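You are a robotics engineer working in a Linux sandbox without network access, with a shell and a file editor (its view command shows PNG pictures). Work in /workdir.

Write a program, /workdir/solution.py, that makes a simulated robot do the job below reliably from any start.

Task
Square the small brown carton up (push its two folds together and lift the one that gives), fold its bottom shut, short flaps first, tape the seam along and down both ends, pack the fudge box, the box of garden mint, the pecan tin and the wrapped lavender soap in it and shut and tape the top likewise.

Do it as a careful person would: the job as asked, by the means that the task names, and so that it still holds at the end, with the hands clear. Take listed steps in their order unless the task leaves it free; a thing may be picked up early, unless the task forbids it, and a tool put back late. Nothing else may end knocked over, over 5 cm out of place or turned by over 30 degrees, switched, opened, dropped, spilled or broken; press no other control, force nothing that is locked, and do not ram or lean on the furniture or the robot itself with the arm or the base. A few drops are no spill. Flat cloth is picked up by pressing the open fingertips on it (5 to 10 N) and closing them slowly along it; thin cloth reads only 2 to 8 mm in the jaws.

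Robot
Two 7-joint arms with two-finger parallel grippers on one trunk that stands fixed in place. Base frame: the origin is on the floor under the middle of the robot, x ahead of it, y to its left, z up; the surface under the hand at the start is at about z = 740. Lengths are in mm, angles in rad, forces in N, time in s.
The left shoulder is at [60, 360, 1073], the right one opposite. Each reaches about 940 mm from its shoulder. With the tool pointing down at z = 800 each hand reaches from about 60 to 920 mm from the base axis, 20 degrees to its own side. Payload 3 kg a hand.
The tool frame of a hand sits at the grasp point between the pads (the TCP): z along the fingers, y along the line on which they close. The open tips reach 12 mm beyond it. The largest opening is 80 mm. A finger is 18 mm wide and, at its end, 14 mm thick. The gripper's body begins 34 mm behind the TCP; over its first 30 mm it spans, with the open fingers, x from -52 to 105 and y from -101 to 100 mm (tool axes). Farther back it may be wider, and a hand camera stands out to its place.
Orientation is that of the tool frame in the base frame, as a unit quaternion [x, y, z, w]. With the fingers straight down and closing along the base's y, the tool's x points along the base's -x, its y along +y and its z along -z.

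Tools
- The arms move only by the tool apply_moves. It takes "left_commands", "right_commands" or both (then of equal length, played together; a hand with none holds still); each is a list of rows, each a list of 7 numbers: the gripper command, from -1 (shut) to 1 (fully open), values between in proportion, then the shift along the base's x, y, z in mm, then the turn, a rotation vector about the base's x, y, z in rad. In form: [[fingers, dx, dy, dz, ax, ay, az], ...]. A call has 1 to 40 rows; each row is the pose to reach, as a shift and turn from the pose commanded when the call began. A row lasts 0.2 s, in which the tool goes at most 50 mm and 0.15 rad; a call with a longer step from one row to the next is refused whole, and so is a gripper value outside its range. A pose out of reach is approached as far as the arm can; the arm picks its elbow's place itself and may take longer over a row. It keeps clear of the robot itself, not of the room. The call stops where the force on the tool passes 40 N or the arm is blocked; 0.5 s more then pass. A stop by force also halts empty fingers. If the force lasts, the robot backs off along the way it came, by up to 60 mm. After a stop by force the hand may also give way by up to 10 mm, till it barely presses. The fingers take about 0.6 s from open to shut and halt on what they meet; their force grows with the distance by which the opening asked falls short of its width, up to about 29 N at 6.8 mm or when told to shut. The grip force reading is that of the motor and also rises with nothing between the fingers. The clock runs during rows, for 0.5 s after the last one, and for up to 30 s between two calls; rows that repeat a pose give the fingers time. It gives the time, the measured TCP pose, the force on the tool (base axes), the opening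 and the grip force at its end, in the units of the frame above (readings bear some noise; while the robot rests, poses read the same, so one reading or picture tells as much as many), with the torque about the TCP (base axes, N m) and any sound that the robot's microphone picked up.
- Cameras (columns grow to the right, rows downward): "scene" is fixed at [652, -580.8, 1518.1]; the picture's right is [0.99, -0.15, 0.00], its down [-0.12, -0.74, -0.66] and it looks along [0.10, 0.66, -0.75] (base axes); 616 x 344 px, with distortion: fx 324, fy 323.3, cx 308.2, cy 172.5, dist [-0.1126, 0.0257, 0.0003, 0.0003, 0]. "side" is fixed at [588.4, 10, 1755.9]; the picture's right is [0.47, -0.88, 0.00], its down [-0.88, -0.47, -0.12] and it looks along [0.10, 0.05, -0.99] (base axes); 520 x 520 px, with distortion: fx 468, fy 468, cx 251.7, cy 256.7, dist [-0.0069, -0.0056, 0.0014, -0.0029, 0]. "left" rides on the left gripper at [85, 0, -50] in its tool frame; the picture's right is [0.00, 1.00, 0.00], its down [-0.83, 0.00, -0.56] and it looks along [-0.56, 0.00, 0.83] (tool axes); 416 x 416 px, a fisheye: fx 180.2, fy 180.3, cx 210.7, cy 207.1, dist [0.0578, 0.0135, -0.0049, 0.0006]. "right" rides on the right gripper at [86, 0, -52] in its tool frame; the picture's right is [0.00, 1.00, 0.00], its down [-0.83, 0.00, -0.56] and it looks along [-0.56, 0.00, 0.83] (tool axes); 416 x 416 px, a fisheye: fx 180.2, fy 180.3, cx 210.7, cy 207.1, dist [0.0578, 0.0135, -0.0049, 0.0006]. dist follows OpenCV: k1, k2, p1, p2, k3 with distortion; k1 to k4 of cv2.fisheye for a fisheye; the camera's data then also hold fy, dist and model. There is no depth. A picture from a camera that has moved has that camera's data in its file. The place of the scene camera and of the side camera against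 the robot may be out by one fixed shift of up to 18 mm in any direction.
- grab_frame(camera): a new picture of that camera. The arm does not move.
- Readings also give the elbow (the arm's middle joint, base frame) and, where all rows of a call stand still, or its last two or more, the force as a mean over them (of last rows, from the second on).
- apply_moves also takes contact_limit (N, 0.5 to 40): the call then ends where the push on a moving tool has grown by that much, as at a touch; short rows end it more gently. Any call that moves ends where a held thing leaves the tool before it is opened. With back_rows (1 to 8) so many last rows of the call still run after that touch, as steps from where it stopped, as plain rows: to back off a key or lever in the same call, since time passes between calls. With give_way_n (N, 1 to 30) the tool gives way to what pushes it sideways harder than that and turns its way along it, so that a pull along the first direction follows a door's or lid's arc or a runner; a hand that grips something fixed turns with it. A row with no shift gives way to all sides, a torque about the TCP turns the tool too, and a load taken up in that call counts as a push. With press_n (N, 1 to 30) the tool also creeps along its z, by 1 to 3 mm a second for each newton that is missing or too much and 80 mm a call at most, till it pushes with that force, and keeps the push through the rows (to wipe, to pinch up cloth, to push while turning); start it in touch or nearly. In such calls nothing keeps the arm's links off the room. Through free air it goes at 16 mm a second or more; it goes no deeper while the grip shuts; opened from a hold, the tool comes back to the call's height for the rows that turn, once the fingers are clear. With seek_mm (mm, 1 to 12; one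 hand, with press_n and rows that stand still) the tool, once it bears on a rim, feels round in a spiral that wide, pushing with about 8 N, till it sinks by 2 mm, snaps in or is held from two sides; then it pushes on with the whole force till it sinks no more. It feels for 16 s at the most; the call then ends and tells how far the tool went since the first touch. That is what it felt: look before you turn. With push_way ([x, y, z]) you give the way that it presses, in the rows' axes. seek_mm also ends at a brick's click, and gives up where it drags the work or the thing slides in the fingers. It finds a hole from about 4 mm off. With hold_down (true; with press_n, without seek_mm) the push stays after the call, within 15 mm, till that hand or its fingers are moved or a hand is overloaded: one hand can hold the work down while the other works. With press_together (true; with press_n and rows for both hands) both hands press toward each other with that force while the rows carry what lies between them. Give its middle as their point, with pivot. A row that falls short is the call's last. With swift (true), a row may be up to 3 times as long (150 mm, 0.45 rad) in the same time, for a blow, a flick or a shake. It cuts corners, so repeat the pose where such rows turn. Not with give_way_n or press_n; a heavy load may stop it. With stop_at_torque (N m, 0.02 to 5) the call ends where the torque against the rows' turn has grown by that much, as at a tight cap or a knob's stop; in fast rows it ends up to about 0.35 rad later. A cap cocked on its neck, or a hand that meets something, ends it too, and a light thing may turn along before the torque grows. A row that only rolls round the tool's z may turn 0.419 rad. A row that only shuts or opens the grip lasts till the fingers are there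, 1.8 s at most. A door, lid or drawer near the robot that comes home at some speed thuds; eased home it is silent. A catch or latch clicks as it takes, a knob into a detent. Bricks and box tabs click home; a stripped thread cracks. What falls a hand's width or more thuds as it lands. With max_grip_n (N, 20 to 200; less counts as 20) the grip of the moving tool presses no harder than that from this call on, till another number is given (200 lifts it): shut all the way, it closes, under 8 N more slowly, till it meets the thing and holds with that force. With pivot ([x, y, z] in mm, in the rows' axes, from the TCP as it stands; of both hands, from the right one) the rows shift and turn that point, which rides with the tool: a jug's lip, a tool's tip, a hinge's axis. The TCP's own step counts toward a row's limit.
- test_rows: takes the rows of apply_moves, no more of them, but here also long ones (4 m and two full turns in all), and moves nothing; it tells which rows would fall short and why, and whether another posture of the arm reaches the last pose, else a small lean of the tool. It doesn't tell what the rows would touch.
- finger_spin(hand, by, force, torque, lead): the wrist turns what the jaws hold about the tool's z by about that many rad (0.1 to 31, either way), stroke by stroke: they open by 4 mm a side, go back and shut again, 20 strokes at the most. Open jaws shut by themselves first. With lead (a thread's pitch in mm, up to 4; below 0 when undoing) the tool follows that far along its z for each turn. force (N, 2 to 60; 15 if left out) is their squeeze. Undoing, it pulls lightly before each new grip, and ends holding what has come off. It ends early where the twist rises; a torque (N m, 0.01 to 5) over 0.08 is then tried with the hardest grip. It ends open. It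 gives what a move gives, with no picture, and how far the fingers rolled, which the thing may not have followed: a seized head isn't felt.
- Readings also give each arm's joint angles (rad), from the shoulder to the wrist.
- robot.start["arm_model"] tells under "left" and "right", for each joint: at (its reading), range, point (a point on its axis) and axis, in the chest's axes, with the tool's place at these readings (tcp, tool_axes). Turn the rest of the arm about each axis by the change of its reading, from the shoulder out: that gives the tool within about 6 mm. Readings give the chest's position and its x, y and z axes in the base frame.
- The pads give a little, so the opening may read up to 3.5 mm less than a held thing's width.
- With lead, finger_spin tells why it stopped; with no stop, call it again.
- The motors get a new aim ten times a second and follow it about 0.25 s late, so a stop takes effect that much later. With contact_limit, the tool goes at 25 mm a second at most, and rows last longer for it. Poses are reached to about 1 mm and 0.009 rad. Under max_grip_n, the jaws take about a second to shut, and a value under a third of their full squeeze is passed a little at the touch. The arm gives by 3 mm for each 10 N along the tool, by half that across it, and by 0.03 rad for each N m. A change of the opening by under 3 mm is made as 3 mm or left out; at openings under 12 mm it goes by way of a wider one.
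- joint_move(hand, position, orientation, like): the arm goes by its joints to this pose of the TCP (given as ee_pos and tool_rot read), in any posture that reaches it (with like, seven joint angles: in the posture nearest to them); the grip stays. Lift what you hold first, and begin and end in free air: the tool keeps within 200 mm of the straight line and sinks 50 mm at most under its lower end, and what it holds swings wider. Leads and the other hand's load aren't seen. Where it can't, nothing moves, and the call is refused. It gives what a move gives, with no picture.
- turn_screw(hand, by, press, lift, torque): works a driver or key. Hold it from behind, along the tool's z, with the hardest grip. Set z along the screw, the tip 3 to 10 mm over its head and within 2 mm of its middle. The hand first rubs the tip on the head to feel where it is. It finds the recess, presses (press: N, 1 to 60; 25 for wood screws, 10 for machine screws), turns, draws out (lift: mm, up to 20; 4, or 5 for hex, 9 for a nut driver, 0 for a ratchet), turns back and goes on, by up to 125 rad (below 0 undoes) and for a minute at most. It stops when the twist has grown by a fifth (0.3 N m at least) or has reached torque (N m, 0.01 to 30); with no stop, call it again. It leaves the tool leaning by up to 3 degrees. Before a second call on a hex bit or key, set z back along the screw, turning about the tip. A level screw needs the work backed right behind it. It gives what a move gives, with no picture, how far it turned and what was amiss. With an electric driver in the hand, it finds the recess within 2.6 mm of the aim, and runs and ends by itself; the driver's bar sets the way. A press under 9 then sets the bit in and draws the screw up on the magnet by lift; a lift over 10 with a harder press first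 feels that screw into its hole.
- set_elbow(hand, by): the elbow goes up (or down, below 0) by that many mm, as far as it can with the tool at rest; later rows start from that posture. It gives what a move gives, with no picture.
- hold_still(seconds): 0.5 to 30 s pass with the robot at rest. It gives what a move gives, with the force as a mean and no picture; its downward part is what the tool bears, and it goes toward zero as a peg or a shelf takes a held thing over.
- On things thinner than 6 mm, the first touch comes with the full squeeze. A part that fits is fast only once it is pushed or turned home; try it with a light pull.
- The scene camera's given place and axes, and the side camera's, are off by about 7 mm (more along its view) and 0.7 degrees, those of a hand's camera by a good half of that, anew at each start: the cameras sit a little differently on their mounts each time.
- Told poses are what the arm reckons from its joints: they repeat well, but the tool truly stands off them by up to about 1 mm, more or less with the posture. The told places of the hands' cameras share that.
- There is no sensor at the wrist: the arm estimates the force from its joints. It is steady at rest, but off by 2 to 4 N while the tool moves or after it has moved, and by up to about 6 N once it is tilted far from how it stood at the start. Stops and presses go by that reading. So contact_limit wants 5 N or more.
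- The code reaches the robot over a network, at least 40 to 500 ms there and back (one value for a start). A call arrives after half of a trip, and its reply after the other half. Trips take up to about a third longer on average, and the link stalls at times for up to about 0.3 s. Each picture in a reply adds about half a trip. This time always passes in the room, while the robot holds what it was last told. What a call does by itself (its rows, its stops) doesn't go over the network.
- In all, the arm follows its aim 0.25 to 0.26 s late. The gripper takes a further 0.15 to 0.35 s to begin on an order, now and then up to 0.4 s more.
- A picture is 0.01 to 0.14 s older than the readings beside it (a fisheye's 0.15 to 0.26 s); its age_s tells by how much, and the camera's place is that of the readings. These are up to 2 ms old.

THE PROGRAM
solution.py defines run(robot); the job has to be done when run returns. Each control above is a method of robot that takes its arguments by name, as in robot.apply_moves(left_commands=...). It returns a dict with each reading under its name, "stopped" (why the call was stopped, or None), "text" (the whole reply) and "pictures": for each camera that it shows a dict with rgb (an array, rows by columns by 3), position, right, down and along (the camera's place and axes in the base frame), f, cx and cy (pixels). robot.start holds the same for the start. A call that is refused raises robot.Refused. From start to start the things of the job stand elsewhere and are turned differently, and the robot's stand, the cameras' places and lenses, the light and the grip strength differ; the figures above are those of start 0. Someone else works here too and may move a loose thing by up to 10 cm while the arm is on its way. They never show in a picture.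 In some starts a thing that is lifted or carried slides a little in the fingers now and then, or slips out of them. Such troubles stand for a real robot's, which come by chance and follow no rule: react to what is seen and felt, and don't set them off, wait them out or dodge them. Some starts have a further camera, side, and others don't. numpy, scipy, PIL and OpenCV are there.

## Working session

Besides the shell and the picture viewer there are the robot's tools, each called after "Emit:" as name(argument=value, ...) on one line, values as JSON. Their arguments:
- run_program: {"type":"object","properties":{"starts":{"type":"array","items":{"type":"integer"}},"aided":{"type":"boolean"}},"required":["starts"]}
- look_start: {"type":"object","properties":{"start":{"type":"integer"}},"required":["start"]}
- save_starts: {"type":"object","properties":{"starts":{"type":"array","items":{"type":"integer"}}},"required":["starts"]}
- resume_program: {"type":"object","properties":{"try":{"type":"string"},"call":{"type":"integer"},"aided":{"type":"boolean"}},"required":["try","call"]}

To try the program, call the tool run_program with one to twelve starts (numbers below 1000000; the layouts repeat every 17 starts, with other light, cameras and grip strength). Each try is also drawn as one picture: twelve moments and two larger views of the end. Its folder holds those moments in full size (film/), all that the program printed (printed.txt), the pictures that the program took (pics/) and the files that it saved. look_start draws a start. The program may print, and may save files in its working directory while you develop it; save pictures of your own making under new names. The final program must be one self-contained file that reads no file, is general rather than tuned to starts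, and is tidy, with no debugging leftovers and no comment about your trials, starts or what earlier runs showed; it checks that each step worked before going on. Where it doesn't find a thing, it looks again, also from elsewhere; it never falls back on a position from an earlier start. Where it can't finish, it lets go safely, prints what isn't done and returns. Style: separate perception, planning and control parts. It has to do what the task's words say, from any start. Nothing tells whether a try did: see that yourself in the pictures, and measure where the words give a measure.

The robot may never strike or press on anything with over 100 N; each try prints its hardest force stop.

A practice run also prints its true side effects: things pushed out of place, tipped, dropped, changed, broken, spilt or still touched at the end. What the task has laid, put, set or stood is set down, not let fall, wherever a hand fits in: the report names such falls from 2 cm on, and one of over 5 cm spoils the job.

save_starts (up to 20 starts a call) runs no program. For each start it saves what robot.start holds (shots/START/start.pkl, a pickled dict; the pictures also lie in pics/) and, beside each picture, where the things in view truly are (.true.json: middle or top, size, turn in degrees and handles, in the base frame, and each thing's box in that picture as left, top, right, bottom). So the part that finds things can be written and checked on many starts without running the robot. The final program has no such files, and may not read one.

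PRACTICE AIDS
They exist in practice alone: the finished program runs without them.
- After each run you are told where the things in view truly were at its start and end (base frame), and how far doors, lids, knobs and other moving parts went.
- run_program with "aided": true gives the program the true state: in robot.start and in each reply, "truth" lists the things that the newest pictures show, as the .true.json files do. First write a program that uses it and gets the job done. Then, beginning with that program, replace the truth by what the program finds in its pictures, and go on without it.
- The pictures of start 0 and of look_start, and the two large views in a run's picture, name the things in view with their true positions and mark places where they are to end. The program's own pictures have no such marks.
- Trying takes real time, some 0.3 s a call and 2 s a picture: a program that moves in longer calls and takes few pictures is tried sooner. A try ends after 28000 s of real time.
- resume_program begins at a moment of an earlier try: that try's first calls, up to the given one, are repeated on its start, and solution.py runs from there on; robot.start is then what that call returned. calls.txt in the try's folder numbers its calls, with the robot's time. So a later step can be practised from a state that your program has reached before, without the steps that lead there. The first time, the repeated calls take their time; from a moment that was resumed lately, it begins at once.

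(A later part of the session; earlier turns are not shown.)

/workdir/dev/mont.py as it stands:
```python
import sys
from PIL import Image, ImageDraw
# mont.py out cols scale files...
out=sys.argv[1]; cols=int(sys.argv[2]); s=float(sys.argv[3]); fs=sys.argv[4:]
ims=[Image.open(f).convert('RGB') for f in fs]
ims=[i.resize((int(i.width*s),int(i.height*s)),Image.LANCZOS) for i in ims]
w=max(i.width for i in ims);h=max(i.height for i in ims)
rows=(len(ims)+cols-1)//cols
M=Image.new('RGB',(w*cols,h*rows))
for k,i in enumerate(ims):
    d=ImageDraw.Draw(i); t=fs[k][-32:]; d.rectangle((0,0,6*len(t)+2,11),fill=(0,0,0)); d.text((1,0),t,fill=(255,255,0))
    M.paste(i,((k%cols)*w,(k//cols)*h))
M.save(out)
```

Emit:
resume_program(try="011_start8", call=31, aided=true)

```text
start 8: the program ran to its end; ended at 59 s after 20 calls; force stops 0; side effects: cp gun is still touched; picture: runs/013_start8/film.png
truly, at the start (base frame, mm): small brown carton middle [624.0, -102.0, 742.0], turned -88.0 degrees; fudge box middle [643.0, 136.0, 760.0], turned 53.0 degrees; small brown carton inside top [579.0, -103.0, 818.0], turned -88.0 degrees; box of garden mint middle [564.0, 197.0, 764.0], turned 53.0 degrees; pecan tin middle [702.0, 213.0, 763.0], turned 53.0 degrees; wrapped lavender soap middle [626.0, 271.0, 757.0], turned 53.0 degrees; small brown carton front bottom flap middle [535.0, -104.0, 742.0], turned to 0.0 degrees (shut 90.0, open 0.0); small brown carton left bottom flap middle [538.0, -74.0, 748.0], turned to 0.0 degrees (shut 90.0, open 0.0); small brown carton back bottom flap middle [539.0, -254.0, 751.0], turned to 0.0 degrees (shut 90.0, open 0.0); wooden gift tray middle [631.0, 202.0, 745.0], turned 53.0 degrees; small brown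 carton left wall middle [623.0, -71.0, 748.0], turned to 2.0 degrees (shut 90.0, open 0.0); small brown carton back wall middle [628.0, -251.0, 751.0], turned to 178.0 degrees (shut 90.0, open 0.0); small brown carton right bottom flap middle [543.0, -284.0, 744.0], turned to -0.0 degrees (shut 90.0, open 0.0); small brown carton right wall middle [628.0, -282.0, 744.0], turned to 2.0 degrees (shut 90.0, open 0.0); small brown carton left top flap middle [708.0, -69.0, 748.0], turned to 0.0 degrees (shut 90.0, open 0.0); small brown carton front top flap middle [712.0, -99.0, 742.0], turned to 0.0 degrees (shut 90.0, open 0.0)
truly, at the end (base frame, mm): small brown carton middle [624.0, -101.0, 742.0], turned -88.0 degrees; fudge box middle [643.0, 136.0, 760.0], turned 53.0 degrees; small brown carton inside top [579.0, -102.0, 818.0], turned -88.0 degrees; box of garden mint middle [564.0, 197.0, 764.0], turned 53.0 degrees; pecan tin middle [702.0, 213.0, 763.0], turned 53.0 degrees; wrapped lavender soap middle [626.0, 271.0, 757.0], turned 53.0 degrees; blue tape gun middle [507.0, -73.0, 933.0], turned -1.0 degrees; small brown carton left wall middle [623.0, -71.0, 748.0], turned to 2.0 degrees (shut 90.0, open 0.0); small brown carton left top flap middle [708.0, -68.0, 748.0], turned to 0.3 degrees (shut 90.0, open 0.0); small brown carton front top flap middle [712.0, -98.0, 742.0], turned to 0.0 degrees (shut 90.0, open 0.0); small brown carton left bottom flap middle [538.0, -73.0, 748.0], turned to 0.0 degrees (shut 90.0, open 0.0); small brown carton front bottom flap middle [535.0, -103.0, 742.0], turned to 0.0 degrees (shut 90.0, open 0.0); wooden gift tray middle [631.0, 202.0, 745.0], turned 53.0 degrees; small brown carton back bottom flap middle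 [539.0, -253.0, 751.0], turned to 0.0 degrees (shut 90.0, open 0.0); small brown carton back wall middle [628.0, -251.0, 751.0], turned to 178.0 degrees (shut 90.0, open 0.0); small brown carton back top flap middle [716.0, -248.0, 751.0], turned to 0.5 degrees (shut 90.0, open 0.0)
truly, parts that move: small brown carton front bottom flap turns from 90 (shut) to 0 (open) degrees: 0 at the start, 0 to 0 on the way, 0 at the end; small brown carton left bottom flap turns from 90 (shut) to 0 (open) degrees: 0 at the start, 0 to 0 on the way, 0 at the end; small brown carton back bottom flap turns from 90 (shut) to 0 (open) degrees: 0 at the start, 0 to 0 on the way, 0 at the end; small brown carton left wall turns from 90 (shut) to 0 (open) degrees: 2 at the start, 2 to 2 on the way, 2 at the end; small brown carton back wall turns from 90 (shut) to 0 (open) degrees: 178 at the start, 178 to 178 on the way, 178 at the end; small brown carton right bottom flap turns from 90 (shut) to 0 (open) degrees: -0 at the start, -0 to -0 on the way, -0 at the end; small brown carton right wall turns from 90 (shut) to 0 (open) degrees: 2 at the start, 2 to 2 on the way, 2 at the end; small brown carton left top flap turns from 90 (shut) to 0 (open) degrees: 0 at the start, 0 to 0.4 on the way, 0.3 at the end
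over gun c [-33.   17.6  -1.4] h [60.3  0.3 -0.4] yaw -1.0 tilt 90 [770.0, 1076.0] F [ 2.  -1.9 -2.6] T [0.12, 0.47, -0.23] w 22.1
768 gun c [-32.8  17.5  -2.2] h [60.5  0.7 -1.2] yaw -1.0 tilt 90 [749.0, 1054.0] F [ 2.4 -1.9 -2.4] T [0.11, 0.59, 0.03] w 22.1
763 gun c [-32.5  17.4  -2.1] h [61.  -0.1 -1. ] yaw -1.0 tilt 90 [745.0, 1049.0] F [ 2.4 -1.2  0.7] T [-0.01, 0.43, 0.1] w 22.1
760 gun c [-32.8  18.   -1.6] h [61.   0.2 -1.5] yaw -1.0 tilt 90 [745.0, 1047.0] F [ 2.6 -1.4  4.6] T [0.02, 0.01, 0.11] w 22.1
670 gun c [-32.3  17.8  -1.5] h [60.8 -0.2 -0.6] yaw -1.0 tilt 89 [745.0, 1047.0] F [ 3.3 -1.2  5.3] T [-0.05, -0.22, 0.03] w 22.1
650 gun c [-32.7  18.4  -1.8] h [60.5  0.4 -0.9] yaw -1.0 tilt 89 [745.0, 1046.0] F [ 3.1 -0.2  5.4] T [0.1, -0.47, -0.1] w 22.1
630 gun c [-32.6  18.4  -2.2] h [60.5  0.3 -1.3] yaw -1.0 tilt 89 [745.0, 1046.0] F [ 3.8 -2.2  5.1] T [-0.02, -0.43, -0.02] w 22.1
600 gun c [-32.5  18.2  -1.9] h [60.6  0.  -1.1] yaw -1.0 tilt 89 [745.0, 1046.0] F [ 3.2 -2.2  5.4] T [-0.04, -0.36, -0.07] w 22.1
570 gun c [-32.1  18.   -1.8] h [61.  -0.  -0.9] yaw -1.0 tilt 89 [745.0, 1046.0] F [ 2.7 -2.4  4.8] T [-0.03, -0.32, -0.02] w 22.1
775 gun c [-33.1  17.7  -1.6] h [60.9 -0.2 -0.6] yaw -1.0 tilt 89 [755.0, 1061.0] F [ 3.4 -1.7 -4.4] T [0.15, 0.53, -0.31] w 22.1
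800 gun c [-32.8  17.4  -2.4] h [60.6  0.6 -1.2] yaw -1.0 tilt 89 [780.0, 1086.0] F [ 2.2 -1.6 -2.6] T [-0.06, 0.26, -0.3] w 22.1
[] W 2.0,?,178 B 0,?,0,0 T 0,?,0,1 in [579, -102, 818] -88 t0  |l [659,21,796] F[0,0,0] w80 |r [470,-71,944] F[2,-2,-3] w22
```

```bash
cd /workdir; python3 dev/mont.py v/a.png 3 1.1 $(ls runs/013_start8/pics/*.png | tail -6)
```

```text
(no output)
```

View /workdir/v/a.png

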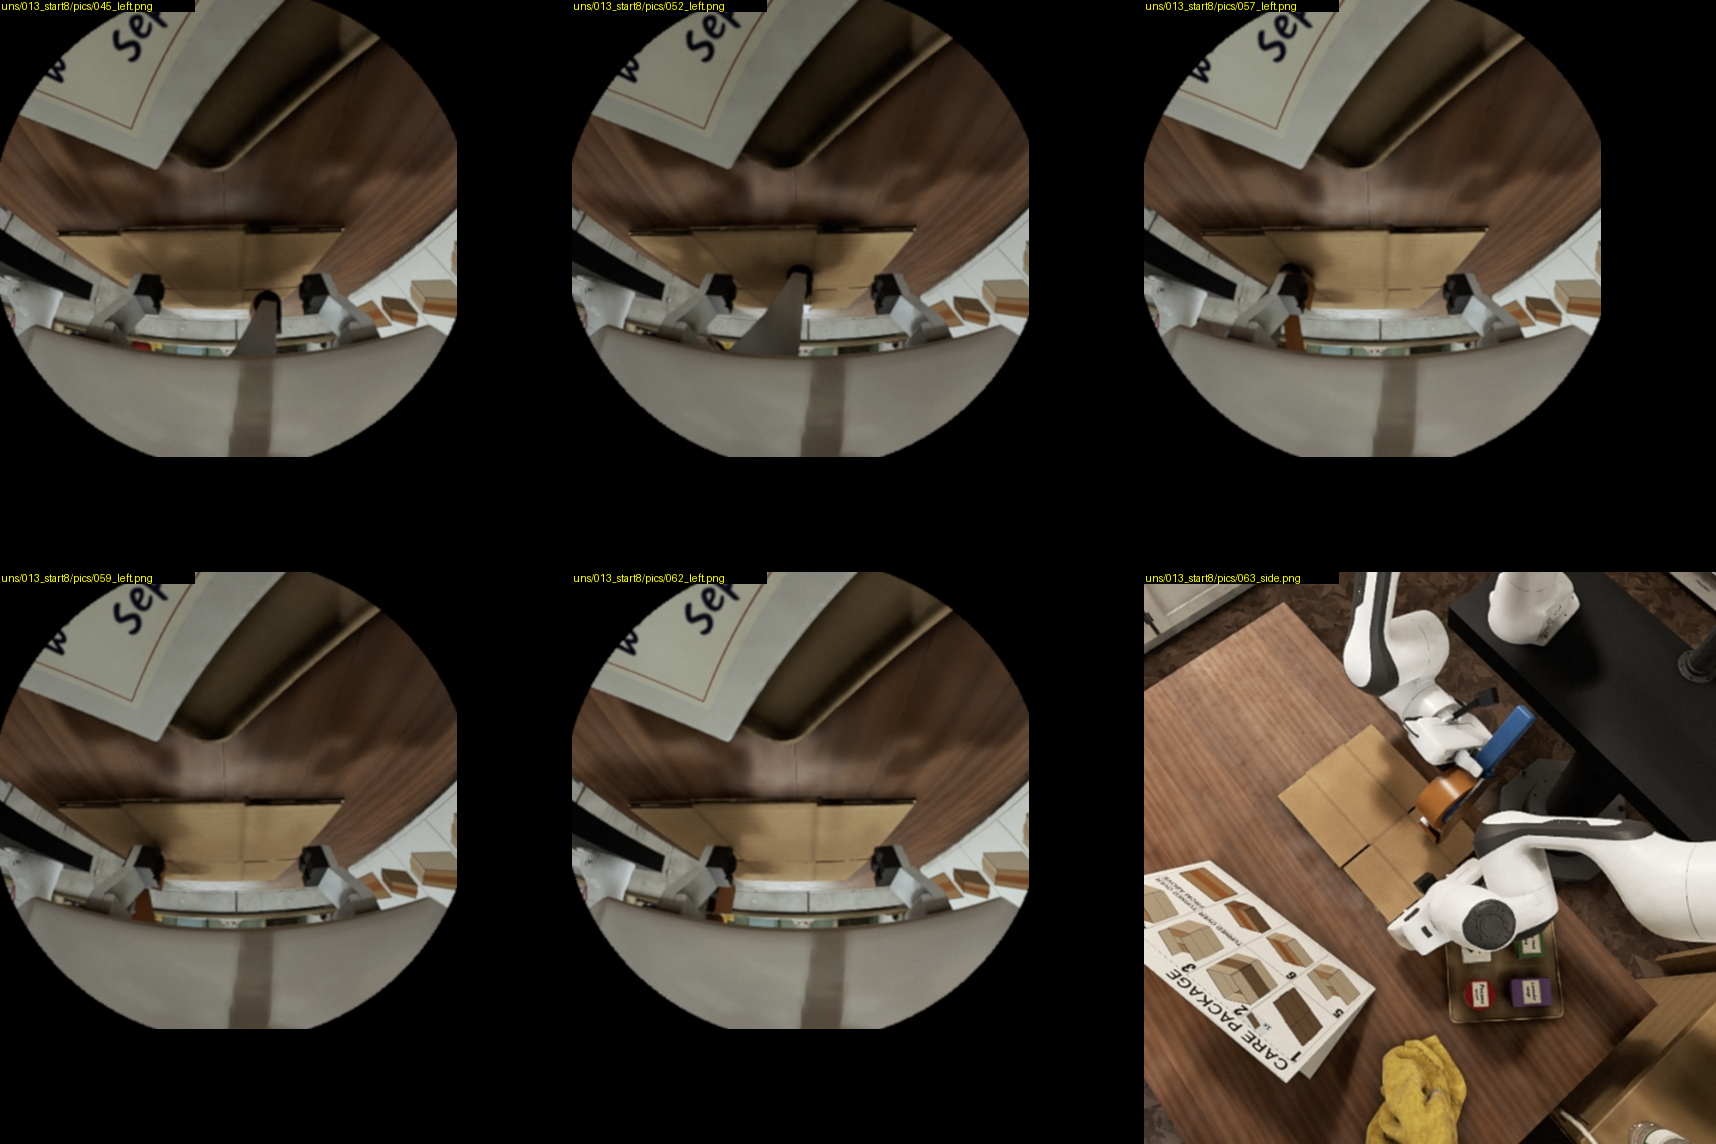

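```bash
cd /workdir; ls; ls runs; cat dev/lib0.py; cat dev/e2.py; cat dev/e3.py
```

```text
dev
pics
runs
shots
solution.py
start0
v
002_start0
003_start0
004_start8
005_start8
006_start8
007_start8
008_start8
009_start8
010_start8
011_start8
012_start8
013_start8
import math, time, json, pickle
import numpy as np, cv2
from scipy.spatial.transform import Rotation as Rot, Slerp
np.set_printoptions(precision=1, suppress=True, linewidth=160)
def V(*a): return np.array(a, float)
def unit(v): v=np.asarray(v,float); return v/np.linalg.norm(v)
def frame(z, y):
    """tool rotation matrix from finger direction z and closing line y"""
    z=unit(z); y=np.asarray(y,float); y=unit(y-z*(y@z)); return np.column_stack([np.cross(y,z),y,z])
def rz(deg): return Rot.from_euler('z',deg,degrees=True).as_matrix()
def rax(ax,deg): return Rot.from_rotvec(unit(ax)*math.radians(deg)).as_matrix()
DOWN=frame((0,0,-1),(0,1,0))
HANDS=('left','right')
class Rig:
    def __init__(s, robot):
        s.r=robot; s.last=robot.start; s.n=0
        s.p={h:np.array(s.last[h+'_ee_pos'],float) for h in HANDS}
        s.R={h:Rot.from_quat(s.last[h+'_tool_rot']).as_matrix() for h in HANDS}
        s.g={h:(s.last[h+'_gripper_width'] if s.last[h+'_grip_force']<8 else 0) for h in HANDS}
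        s.truth={}
        s.note(s.last)
    def note(s,o):
        s.cur=o.get('truth') or []
        for t in (o.get('truth') or []):
            if isinstance(t,dict) and 'name' in t: s.truth[t['name']]=t
    def pos(s,h): return np.array(s.last[h+'_ee_pos'],float)
    def rot(s,h): return Rot.from_quat(s.last[h+'_tool_rot']).as_matrix()
    def force(s,h): return np.array(s.last[h+'_ft_force'],float)
    def sync(s,h): s.p[h]=s.pos(h); s.R[h]=s.rot(h)
    def play(s, paths, **kw):
        """paths: hand -> list of (p,R,g)"""
        n=max(len(v) for v in paths.values())
        for i in range(0,n,40):
            args={}
            for h,v in paths.items():
                v=v+[v[-1]]*(n-len(v))
                args[h+'_commands']=[[float(np.clip(g/40-1,-1,1))]+[float(a) for a in p-s.p[h]]+[float(a) for a in Rot.from_matrix(R@s.R[h].T).as_rotvec()] for p,R,g in v[i:i+40]]
                s._end=getattr(s,'_end',{}); s._end[h]=v[i:i+40][-1]
            o=s.r.apply_moves(**args,**kw); s.last=o; s.note(o)
            for h in paths:
                s.p[h],s.R[h],s.g[h]=s._end[h]
            extra=[l for l in o['text'].split('\n') if not l.startswith(('time_s','left_','right_','chest','left joints','right joints','truth','stops so far'))]
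            if extra and not o['stopped']: print('   >>',' / '.join(extra)[:400])
            for h in paths:
                if np.linalg.norm(s.pos(h)-s.p[h])>5+0.7*np.linalg.norm(s.force(h)) and not o['stopped']: print('   SHORT',h,s.pos(h)-s.p[h]); s.sync(h)
            if o['stopped']:
                print('   STOP',o['stopped'][:100])
                for h in paths: s.sync(h)
                return False
        return True
    def line(s,h,p=None,R=None,g=None,step=40,astep=0.12,frm=None,n=None):
        p0,R0,g0=frm if frm else (s.p[h],s.R[h],s.g[h])
        p=p0 if p is None else np.asarray(p,float); R=R0 if R is None else R; g=g0 if g is None else g
        rv=Rot.from_matrix(R@R0.T).as_rotvec()
        if n is None: n=max(1,math.ceil(np.linalg.norm(p-p0)/step),math.ceil(np.linalg.norm(rv)/astep))
        return [(p0+(p-p0)*k/n,Rot.from_rotvec(rv*k/n).as_matrix()@R0,g) for k in range(1,n+1)]
    def via(s,h,pts,step=40,astep=0.12):
        out=[];frm=None
        for q in pts:
            q=tuple(q)+(None,)*(3-len(q))
            out+=s.line(h,*q,step=step,astep=astep,frm=frm); frm=out[-1]
        return out
    def go(s,h,p=None,R=None,g=None,step=40,astep=0.12,**kw):
        return s.play({h:s.line(h,p,R,g,step,astep)},**kw)
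    def go2(s,L,Rr,step=40,astep=0.12,**kw):
        a=s.line('left',*L,step=step,astep=astep); b=s.line('right',*Rr,step=step,astep=astep); n=max(len(a),len(b))
        return s.play({'left':s.line('left',*L,n=n),'right':s.line('right',*Rr,n=n)},**kw)
    def snap(s,cam,name=None):
        o=s.r.grab_frame(camera=cam); s.note(o)
        return o['pictures'][cam]
    def show(s,tag=''):
        o=s.last
        print(tag,'t=%.1f'%o['time_s'],*[f"| {h[0]} p={s.pos(h)} e={s.pos(h)-s.p[h]} F={s.force(h)} w={o[h+'_gripper_width']} gf={o[h+'_grip_force']}" for h in HANDS])

def view(cam,target,right=(0,1,0)):
    a=unit(target-cam); y=np.array(right,float); y=unit(y-a*(a@y)); d=np.cross(a,y)
    R=frame(0.83*a-0.56*d,y)
    return cam-R@V(86,0,-52),R

def ang(g,tag='',cam=None,hands='lr'):
    if cam: g.snap(cam)
    T=g.truth; cur={t['name'] for t in g.cur}
    def a(n):
        n='small brown carton '+n
        return ('%.1f' if 'left wall' in n else '%.0f')%(T[n]['now']+0.001) if n in cur else '?'
    w=[a(n+' wall') for n in ('left','right','back')]
    s='W '+','.join(w)+' B '+','.join(a(n+' bottom flap') for n in ('left','right','front','back'))+' T '+','.join(a(n+' top flap') for n in ('left','right','front','back'))
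    c=T.get('small brown carton inside'); c2=T.get('small brown carton') if 'small brown carton' in cur else None
    hs=''.join(f" |{h[0]} {np.round(g.pos(h)).astype(int).tolist()} F{np.round(g.force(h)).astype(int).tolist()} w{g.last[h+'_gripper_width']:.0f}" for h in HANDS if h[0] in hands)
    print('[%s]'%tag,s,'in',[int(x) for x in c['top']],int(c['yaw']),('t%d'%c2['tilt']) if c2 else '',hs.replace(', ',','))
Z=V(0,0,1)
def gun(g,tag='',cam=None):
    if cam: g.snap(cam)
    t=[t for t in g.cur if t['name']=='blue tape gun']
    R=g.rot('right'); p=g.pos('right')
    if not t: print(tag,'gun unseen F',g.force('right')); return
    t=t[0]
    print(tag,'gun c',R.T@(V(*t['centre'])-p),'h',R.T@(V(*t['handles'][0])-p),'yaw',t['yaw'],'tilt',t['tilt'],t['foot_top_z'],'F',g.force('right'),'T',g.last['right_torque'],'w',g.last['right_gripper_width'])
GRIP=V(-33,-17,-2); ROLLER=V(139,-48,0)
def gun_ori(heading,psi): return rz(heading)@rax((0,1,0),psi)@rax((1,0,0),90)
def gun_pose(roller,G): return roller+G@(GRIP-ROLLER),G@DOWN,0
def gun_low(G):
    """height of the gun's origin when its nose rests on z=0"""
    n=G.T@Z
    return -min((ROLLER+V(0,0,z))@n-r*np.hypot(n[0],n[1]) for z,r in ((-29,10),(-25,12)))
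def take_gun(g):
    t=g.truth['blue tape gun']; G0=rz(t['yaw']); C=V(*t['centre'])
    p=C+G0@GRIP
    g.go('right',p+V(0,0,70),G0@DOWN,44); g.go('right',p,step=20); g.go('right',g=0); gun(g,'shut')
    G1=gun_ori(t['yaw'],50); rv=Rot.from_matrix(G1@G0.T).as_rotvec()
    nose=C+G0@(ROLLER+V(0,0,-29)); path=[]
    for k in range(1,21):
        G=Rot.from_rotvec(rv*k/20).as_matrix()@G0
        o=nose-G@(ROLLER+V(0,0,-29)); o[2]=740+gun_low(G)+max(0,k-13)*8
        path.append((o+G@GRIP,G@DOWN,0))
    g.play({'right':path[:13]}); gun(g,'half'); g.play({'right':path[13:]}); gun(g,'up')
def run(robot):
    g=Rig(robot)
    c=g.truth['small brown carton inside']; yaw=c['yaw']
    u=rz(yaw)@V(1,0,0); v=rz(yaw)@V(0,1,0)
    O=V(c['top'][0],c['top'][1],740)+45*v
    def P(a,b,z): return O+a*u+b*v+z*Z
    def pose(side,a,h,tilt):
        out=u*side; t=math.radians(tilt)
        z=-Z*math.cos(t)-out*math.sin(t); x=out*math.cos(t)-Z*math.sin(t)
        R=frame(z,np.cross(z,-x))
        return P(a,0,h)+9*x-12*z,R,0
    g.go2(pose(-1,-125,120,0),pose(1,275,120,0)); g.snap('side'); g.snap('scene')
    g.go2(pose(-1,-115,1.5,0),pose(1,265,1.5,0),step=20)
    def st(th,k,al=0,h=1.5):
        t=math.radians(th); s=120*(1-math.cos(t))
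        ul=-105+s; hh=h if al>0 else 0
        return pose(-1,ul+k-3.5*math.sin(t)+hh/math.tan(t),h,al),pose(1,ul+210+150*math.cos(t)+3.5*math.sin(t)-k,max(1.5,150*math.sin(t)-4),0)
    g.go2(*st(2,14),step=3); ang(g,2)
    for th,k,al,h in [(6,14,0,1.5),(12,12,0,1.5),(20,8,0,1.5),(30,5,0,1.5),(40,4,30,8),(55,3,50,22),(70,3,70,42),(80,3,70,42),(90,3,70,42)]:
        g.go2(*st(th,k,al,h),step=6); ang(g,th)
    ang(g,'sq','side'); g.snap('scene')
    for th in (90,110,125):
        g.go2(*st(th,2,70,42),step=6); ang(g,th)
        L,R=st(th,2,70,42)
        for back in (10,25,45):
            p,Rm,_=st(th-back,-3,70,42)[1]; p=p+u*120*(math.cos(math.radians(th-back))-math.cos(math.radians(th)))
            g.go('right',p,step=8); ang(g,'back %d'%back,hands='r')
        break
    ang(g,'end','side')
def run(robot):
    g=Rig(robot); g.g['right']=0
    g.go('left',V(670,100,900))
    p,R=view(V(700,60,850),V(640,-70,760),(1,0,0))
    g.go('left',V(680,60,880),frame(-Z,np.cross(-Z,V(0,1,0))))
    g.go('left',V(660,20,800),rax((1,0,0),-25)@frame(-Z,np.cross(-Z,V(0,1,0))))
    G=gun_ori(0,45)
    g.go('right',*gun_pose(V(690,-72,790),G)); gun(g,'over','left')
    for z in (768,763,760):
        g.go('right',*gun_pose(V(690,-72,z),G),step=10); gun(g,z)
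    for x in (670,650,630,600,570):
        g.go('right',*gun_pose(V(x,-72,760),G),step=5); gun(g,x)
        if x in (650,570): g.snap('left')
    for z in (775,800):
        g.go('right',*gun_pose(V(570,-72,z),G),step=5); gun(g,z); g.snap('left')
    g.snap('side'); ang(g)
```

```bash
cd /workdir; cat dev/cam.py dev/up.py dev/mont.py; cat shots/8/pics/000_scene.true.json | head -c 6000
```

```text
import json, numpy as np, cv2
from PIL import Image
def load(path):
    p=json.load(open(path[:-4]+'.json')); p={k:(np.array(v,float) if isinstance(v,list) else v) for k,v in p.items()}
    p['rgb']=np.array(Image.open(path).convert('RGB')); return p
def project(pic,P):
    P=np.asarray(P,float); d=P-pic['position']
    x,y,z=d@pic['right'],d@pic['down'],d@pic['along']
    k=pic.get('dist',np.zeros(5)); fy=pic.get('fy',pic['f'])
    if pic.get('model')=='fisheye':
        r=np.hypot(x,y)+1e-9; t=np.arctan2(r,z); td=t*(1+k[0]*t**2+k[1]*t**4+k[2]*t**6+k[3]*t**8)
        a,b=x/r*td,y/r*td
    else:
        x,y=x/z,y/z; r2=x*x+y*y; f=1+k[0]*r2+k[1]*r2**2+k[4]*r2**3
        a=x*f+2*k[2]*x*y+k[3]*(r2+2*x*x); b=y*f+k[2]*(r2+2*y*y)+2*k[3]*x*y
    return np.stack([pic['cx']+pic['f']*a,pic['cy']+fy*b],-1)
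def ortho(pic,o,ex,ey,xr,yr,res):
    X,Y=np.meshgrid(np.arange(xr[0],xr[1],res),np.arange(yr[1],yr[0],-res))
    uv=project(pic,o+X[...,None]*ex+Y[...,None]*ey).astype(np.float32)
    return cv2.remap(pic['rgb'],uv[...,0],uv[...,1],cv2.INTER_CUBIC)
import sys
from PIL import Image
# usage: up.py out scale in [crop l t r b]
out=sys.argv[1]; s=float(sys.argv[2]); im=Image.open(sys.argv[3])
if len(sys.argv)>4: im=im.crop(tuple(int(a) for a in sys.argv[4:8]))
im.resize((int(im.width*s),int(im.height*s)),Image.LANCZOS).save(out)
import sys
from PIL import Image, ImageDraw
# mont.py out cols scale files...
out=sys.argv[1]; cols=int(sys.argv[2]); s=float(sys.argv[3]); fs=sys.argv[4:]
ims=[Image.open(f).convert('RGB') for f in fs]
ims=[i.resize((int(i.width*s),int(i.height*s)),Image.LANCZOS) for i in ims]
w=max(i.width for i in ims);h=max(i.height for i in ims)
rows=(len(ims)+cols-1)//cols
M=Image.new('RGB',(w*cols,h*rows))
for k,i in enumerate(ims):
    d=ImageDraw.Draw(i); t=fs[k][-32:]; d.rectangle((0,0,6*len(t)+2,11),fill=(0,0,0)); d.text((1,0),t,fill=(255,255,0))
    M.paste(i,((k%cols)*w,(k//cols)*h))
M.save(out)
{"time_s": 0.0, "things": [{"name": "small brown carton", "centre": [624.0, -102.0, 742.0], "size": [210.0, 101.0, 4.0], "yaw": -88.0, "tilt": 0, "foot_top_z": [740.0, 743.0]}, {"name": "fudge box", "centre": [643.0, 136.0, 760.0], "size": [78.0, 50.0, 32.0], "yaw": 53.0, "tilt": 0, "foot_top_z": [744.0, 776.0], "box": [286, 144, 314, 169]}, {"name": "small brown carton inside", "top": [579.0, -103.0, 818.0], "size": [198.0, 138.0], "yaw": -88.0}, {"name": "box of garden mint", "centre": [564.0, 197.0, 764.0], "size": [72.0, 48.0, 40.0], "yaw": 53.0, "tilt": 0, "foot_top_z": [744.0, 784.0], "box": [266, 136, 287, 157]}, {"name": "pecan tin", "centre": [702.0, 213.0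, 763.0], "size": [55.0, 55.0, 38.0], "yaw": 53.0, "tilt": 0, "foot_top_z": [744.0, 782.0], "box": [308, 132, 325, 150]}, {"name": "wrapped lavender soap", "centre": [626.0, 271.0, 757.0], "size": [50.0, 74.0, 26.0], "yaw": 53.0, "tilt": 0, "foot_top_z": [744.0, 770.0], "box": [283, 125, 305, 143]}, {"name": "small brown carton front bottom flap", "centre": [535.0, -104.0, 742.0], "handles": [[504.0, -71.0, 742.0]], "moves": "turns", "axis": [-0.03, 1.0, 0.0], "pivot": [573.0, -103.0, 742.0], "now": 0.0, "shut_open": [90.0, 0.0], "box": [248, 192, 278, 231]}, {"name": "small brown carton left bottom flap", "centre": [538.0, -74.0, 748.0], "handles": [[509.0, -98.0, 749.0]], "moves": "turns", "axis": [0.03, -1.0, 0.03], "pivot": [576.0, -73.0, 748.0], "now": 0.0, "shut_open": [90.0, 0.0], "box": [249, 190, 280, 230]}, {"name": "small brown carton back bottom flap", "centre": [539.0, -254.0, 751.0], "handles": [[510.0, -288.0, 751.0]], "moves": "turns", "axis": [0.03, -1.0, 0.0], "pivot": [577.0, -253.0, 751.0], "now": 0.0, "shut_open": [90.0, 0.0], "box": [243, 229, 282, 310]}, {"name": "wooden gift tray", "centre": [631.0, 202.0, 745.0], "size": [200.0, 210.0, 10.0], "yaw": 53.0, "tilt": 0, "foot_top_z": [740.0, 750.0], "box": [265, 125, 337, 175]}, {"name": "small brown carton left wall", "centre": [623.0, -71.0, 748.0], "moves": "turns", "axis": [-1.0, -0.03, 0.0], "pivot": [625.0, -146.0, 749.0], "now": 2.0, "shut_open": [90.0, 0.0], "box": [277, 187, 318, 227]}, {"name": "small brown carton back wall", "centre": [628.0, -251.0, 751.0], "moves": "turns", "axis": [-1.0, -0.03, 0.0], "pivot": [630.0, -356.0, 749.0], "now": 178.0, "shut_open": [90.0, 0.0], "box": [278, 225, 333, 308]}, {"name": "small brown carton right bottom flap", "centre": [543.0, -284.0, 744.0], "handles":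 [[513.0, -261.0, 744.0]], "moves": "turns", "axis": [-0.03, 1.0, -0.03], "pivot": [582.0, -283.0, 744.0], "now": -0.0, "shut_open": [90.0, 0.0], "box": [246, 306, 282, 311]}, {"name": "small brown carton right wall", "centre": [628.0, -282.0, 744.0], "moves": "turns", "axis": [-1.0, -0.03, 0.0], "pivot": [626.0, -206.0, 743.0], "now": 2.0, "shut_open": [90.0, 0.0], "box": [284, 304, 331, 309]}, {"name": "small brown carton left top flap", "centre": [708.0, -69.0, 748.0], "handles": [[737.0, -68.0, 748.0]], "moves": "turns", "axis": [-0.03, 1.0, -0.03], "pivot": [669.0, -70.0, 748.0], "now": 0.0, "shut_open": [90.0, 0.0], "box": [312, 186, 348, 225]}, {"name": "small brown carton front top flap", "centre": [712.0, -99.0, 742.0], "handles": [[742.0, -98.0, 742.0]], "moves": "turns", "axis": [0.03, -1.0, 0.0], "pivot": [674.0, -100.0, 742.0], "now": 0.0, "shut_open": [90.0, 0.0], "box": [320, 187, 349, 227]}]}
```

```bash
cd /workdir; ls v | head -80; python dev/up.py v/a.png 2 shots/8/pics/000_scene.png; python dev/up.py v/b.png 1.6 shots/8/pics/000_side.png
```

```text
1.png
2.png
3.png
4.png
5.png
6.png
a.png
b.png
c.png
```

View /workdir/v/a.png

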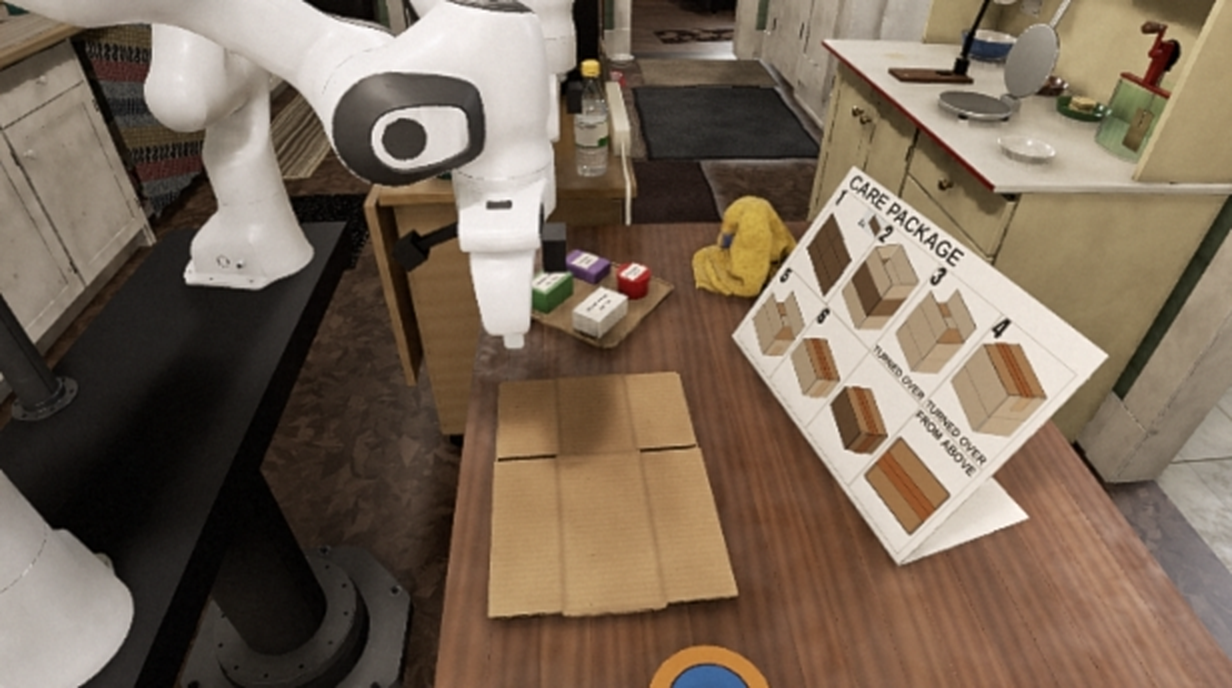

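View /workdir/v/b.png

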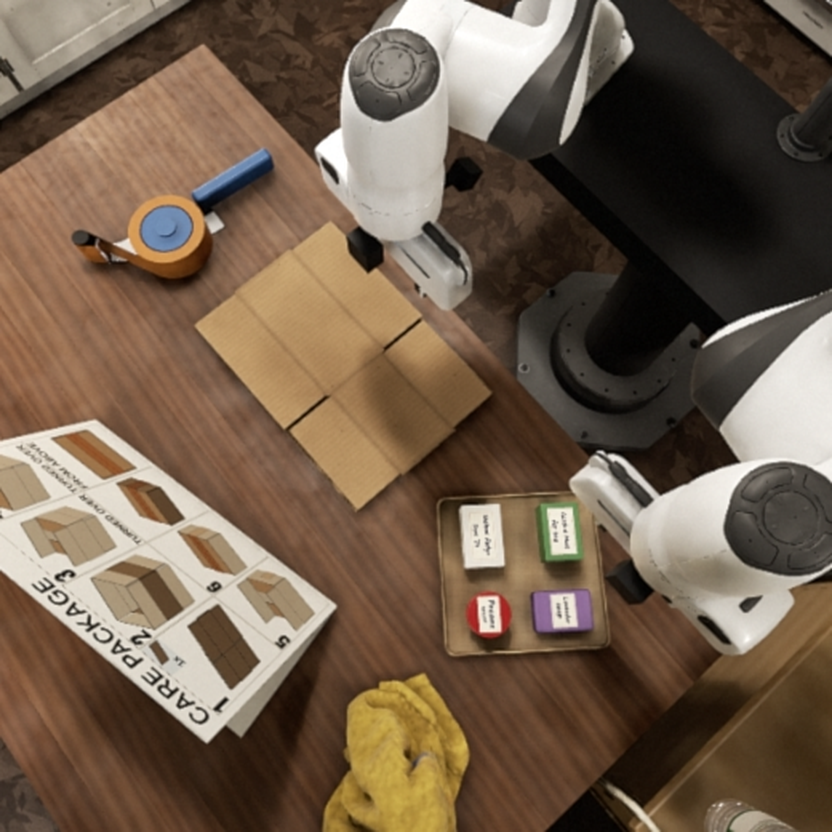

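```bash
cd /workdir; for r in runs/*; do echo $r $(ls $r/pics/*.png 2>/dev/null | wc -l) $(ls $r); done; ls runs/003_start0/pics/*.png runs/002_start0/pics/*.png
```

```text
runs/002_start0 14 calls.txt film film.png pics printed.txt solution.py
runs/003_start0 15 calls.txt film film.png pics printed.txt solution.py
runs/004_start8 9 calls.txt film film.png pics printed.txt solution.py
runs/005_start8 9 calls.txt film film.png pics printed.txt solution.py
runs/006_start8 7 calls.txt film film.png pics printed.txt solution.py
runs/007_start8 9 calls.txt film film.png pics printed.txt solution.py
runs/008_start8 7 calls.txt film film.png pics printed.txt solution.py
runs/009_start8 9 calls.txt film film.png pics printed.txt solution.py
runs/010_start8 10 calls.txt film film.png pics printed.txt solution.py
runs/011_start8 16 calls.txt film film.png pics printed.txt solution.py
runs/012_start8 4 calls.txt film film.png pics printed.txt solution.py
runs/013_start8 6 calls.txt film film.png pics printed.txt solution.py
runs/002_start0/pics/000_left.png
runs/002_start0/pics/000_right.png
runs/002_start0/pics/000_scene.png
runs/002_start0/pics/000_side.png
runs/002_start0/pics/002_right.png
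runs/002_start0/pics/004_right.png
runs/002_start0/pics/007_right.png
runs/002_start0/pics/009_right.png
runs/002_start0/pics/014_right.png
runs/002_start0/pics/019_right.png
runs/002_start0/pics/024_right.png
runs/002_start0/pics/029_left.png
runs/002_start0/pics/030_side.png
runs/002_start0/pics/031_scene.png
runs/003_start0/pics/000_left.png
runs/003_start0/pics/000_right.png
runs/003_start0/pics/000_scene.png
runs/003_start0/pics/000_side.png
runs/003_start0/pics/009_right.png
runs/003_start0/pics/014_left.png
runs/003_start0/pics/016_left.png
runs/003_start0/pics/018_left.png
runs/003_start0/pics/020_left.png
runs/003_start0/pics/023_left.png
runs/003_start0/pics/028_left.png
runs/003_start0/pics/030_left.png
runs/003_start0/pics/035_left.png
runs/003_start0/pics/037_left.png
runs/003_start0/pics/038_side.png
```

```bash
cd /workdir; python dev/mont.py v/a.png 3 1.25 runs/002_start0/pics/{002,004,007,009}_right.png runs/003_start0/pics/{014,016}_left.png;  python dev/mont.py v/b.png 3 1.25 runs/003_start0/pics/{018,020,023,028,030,035}_left.png
```

```text
(no output)
```

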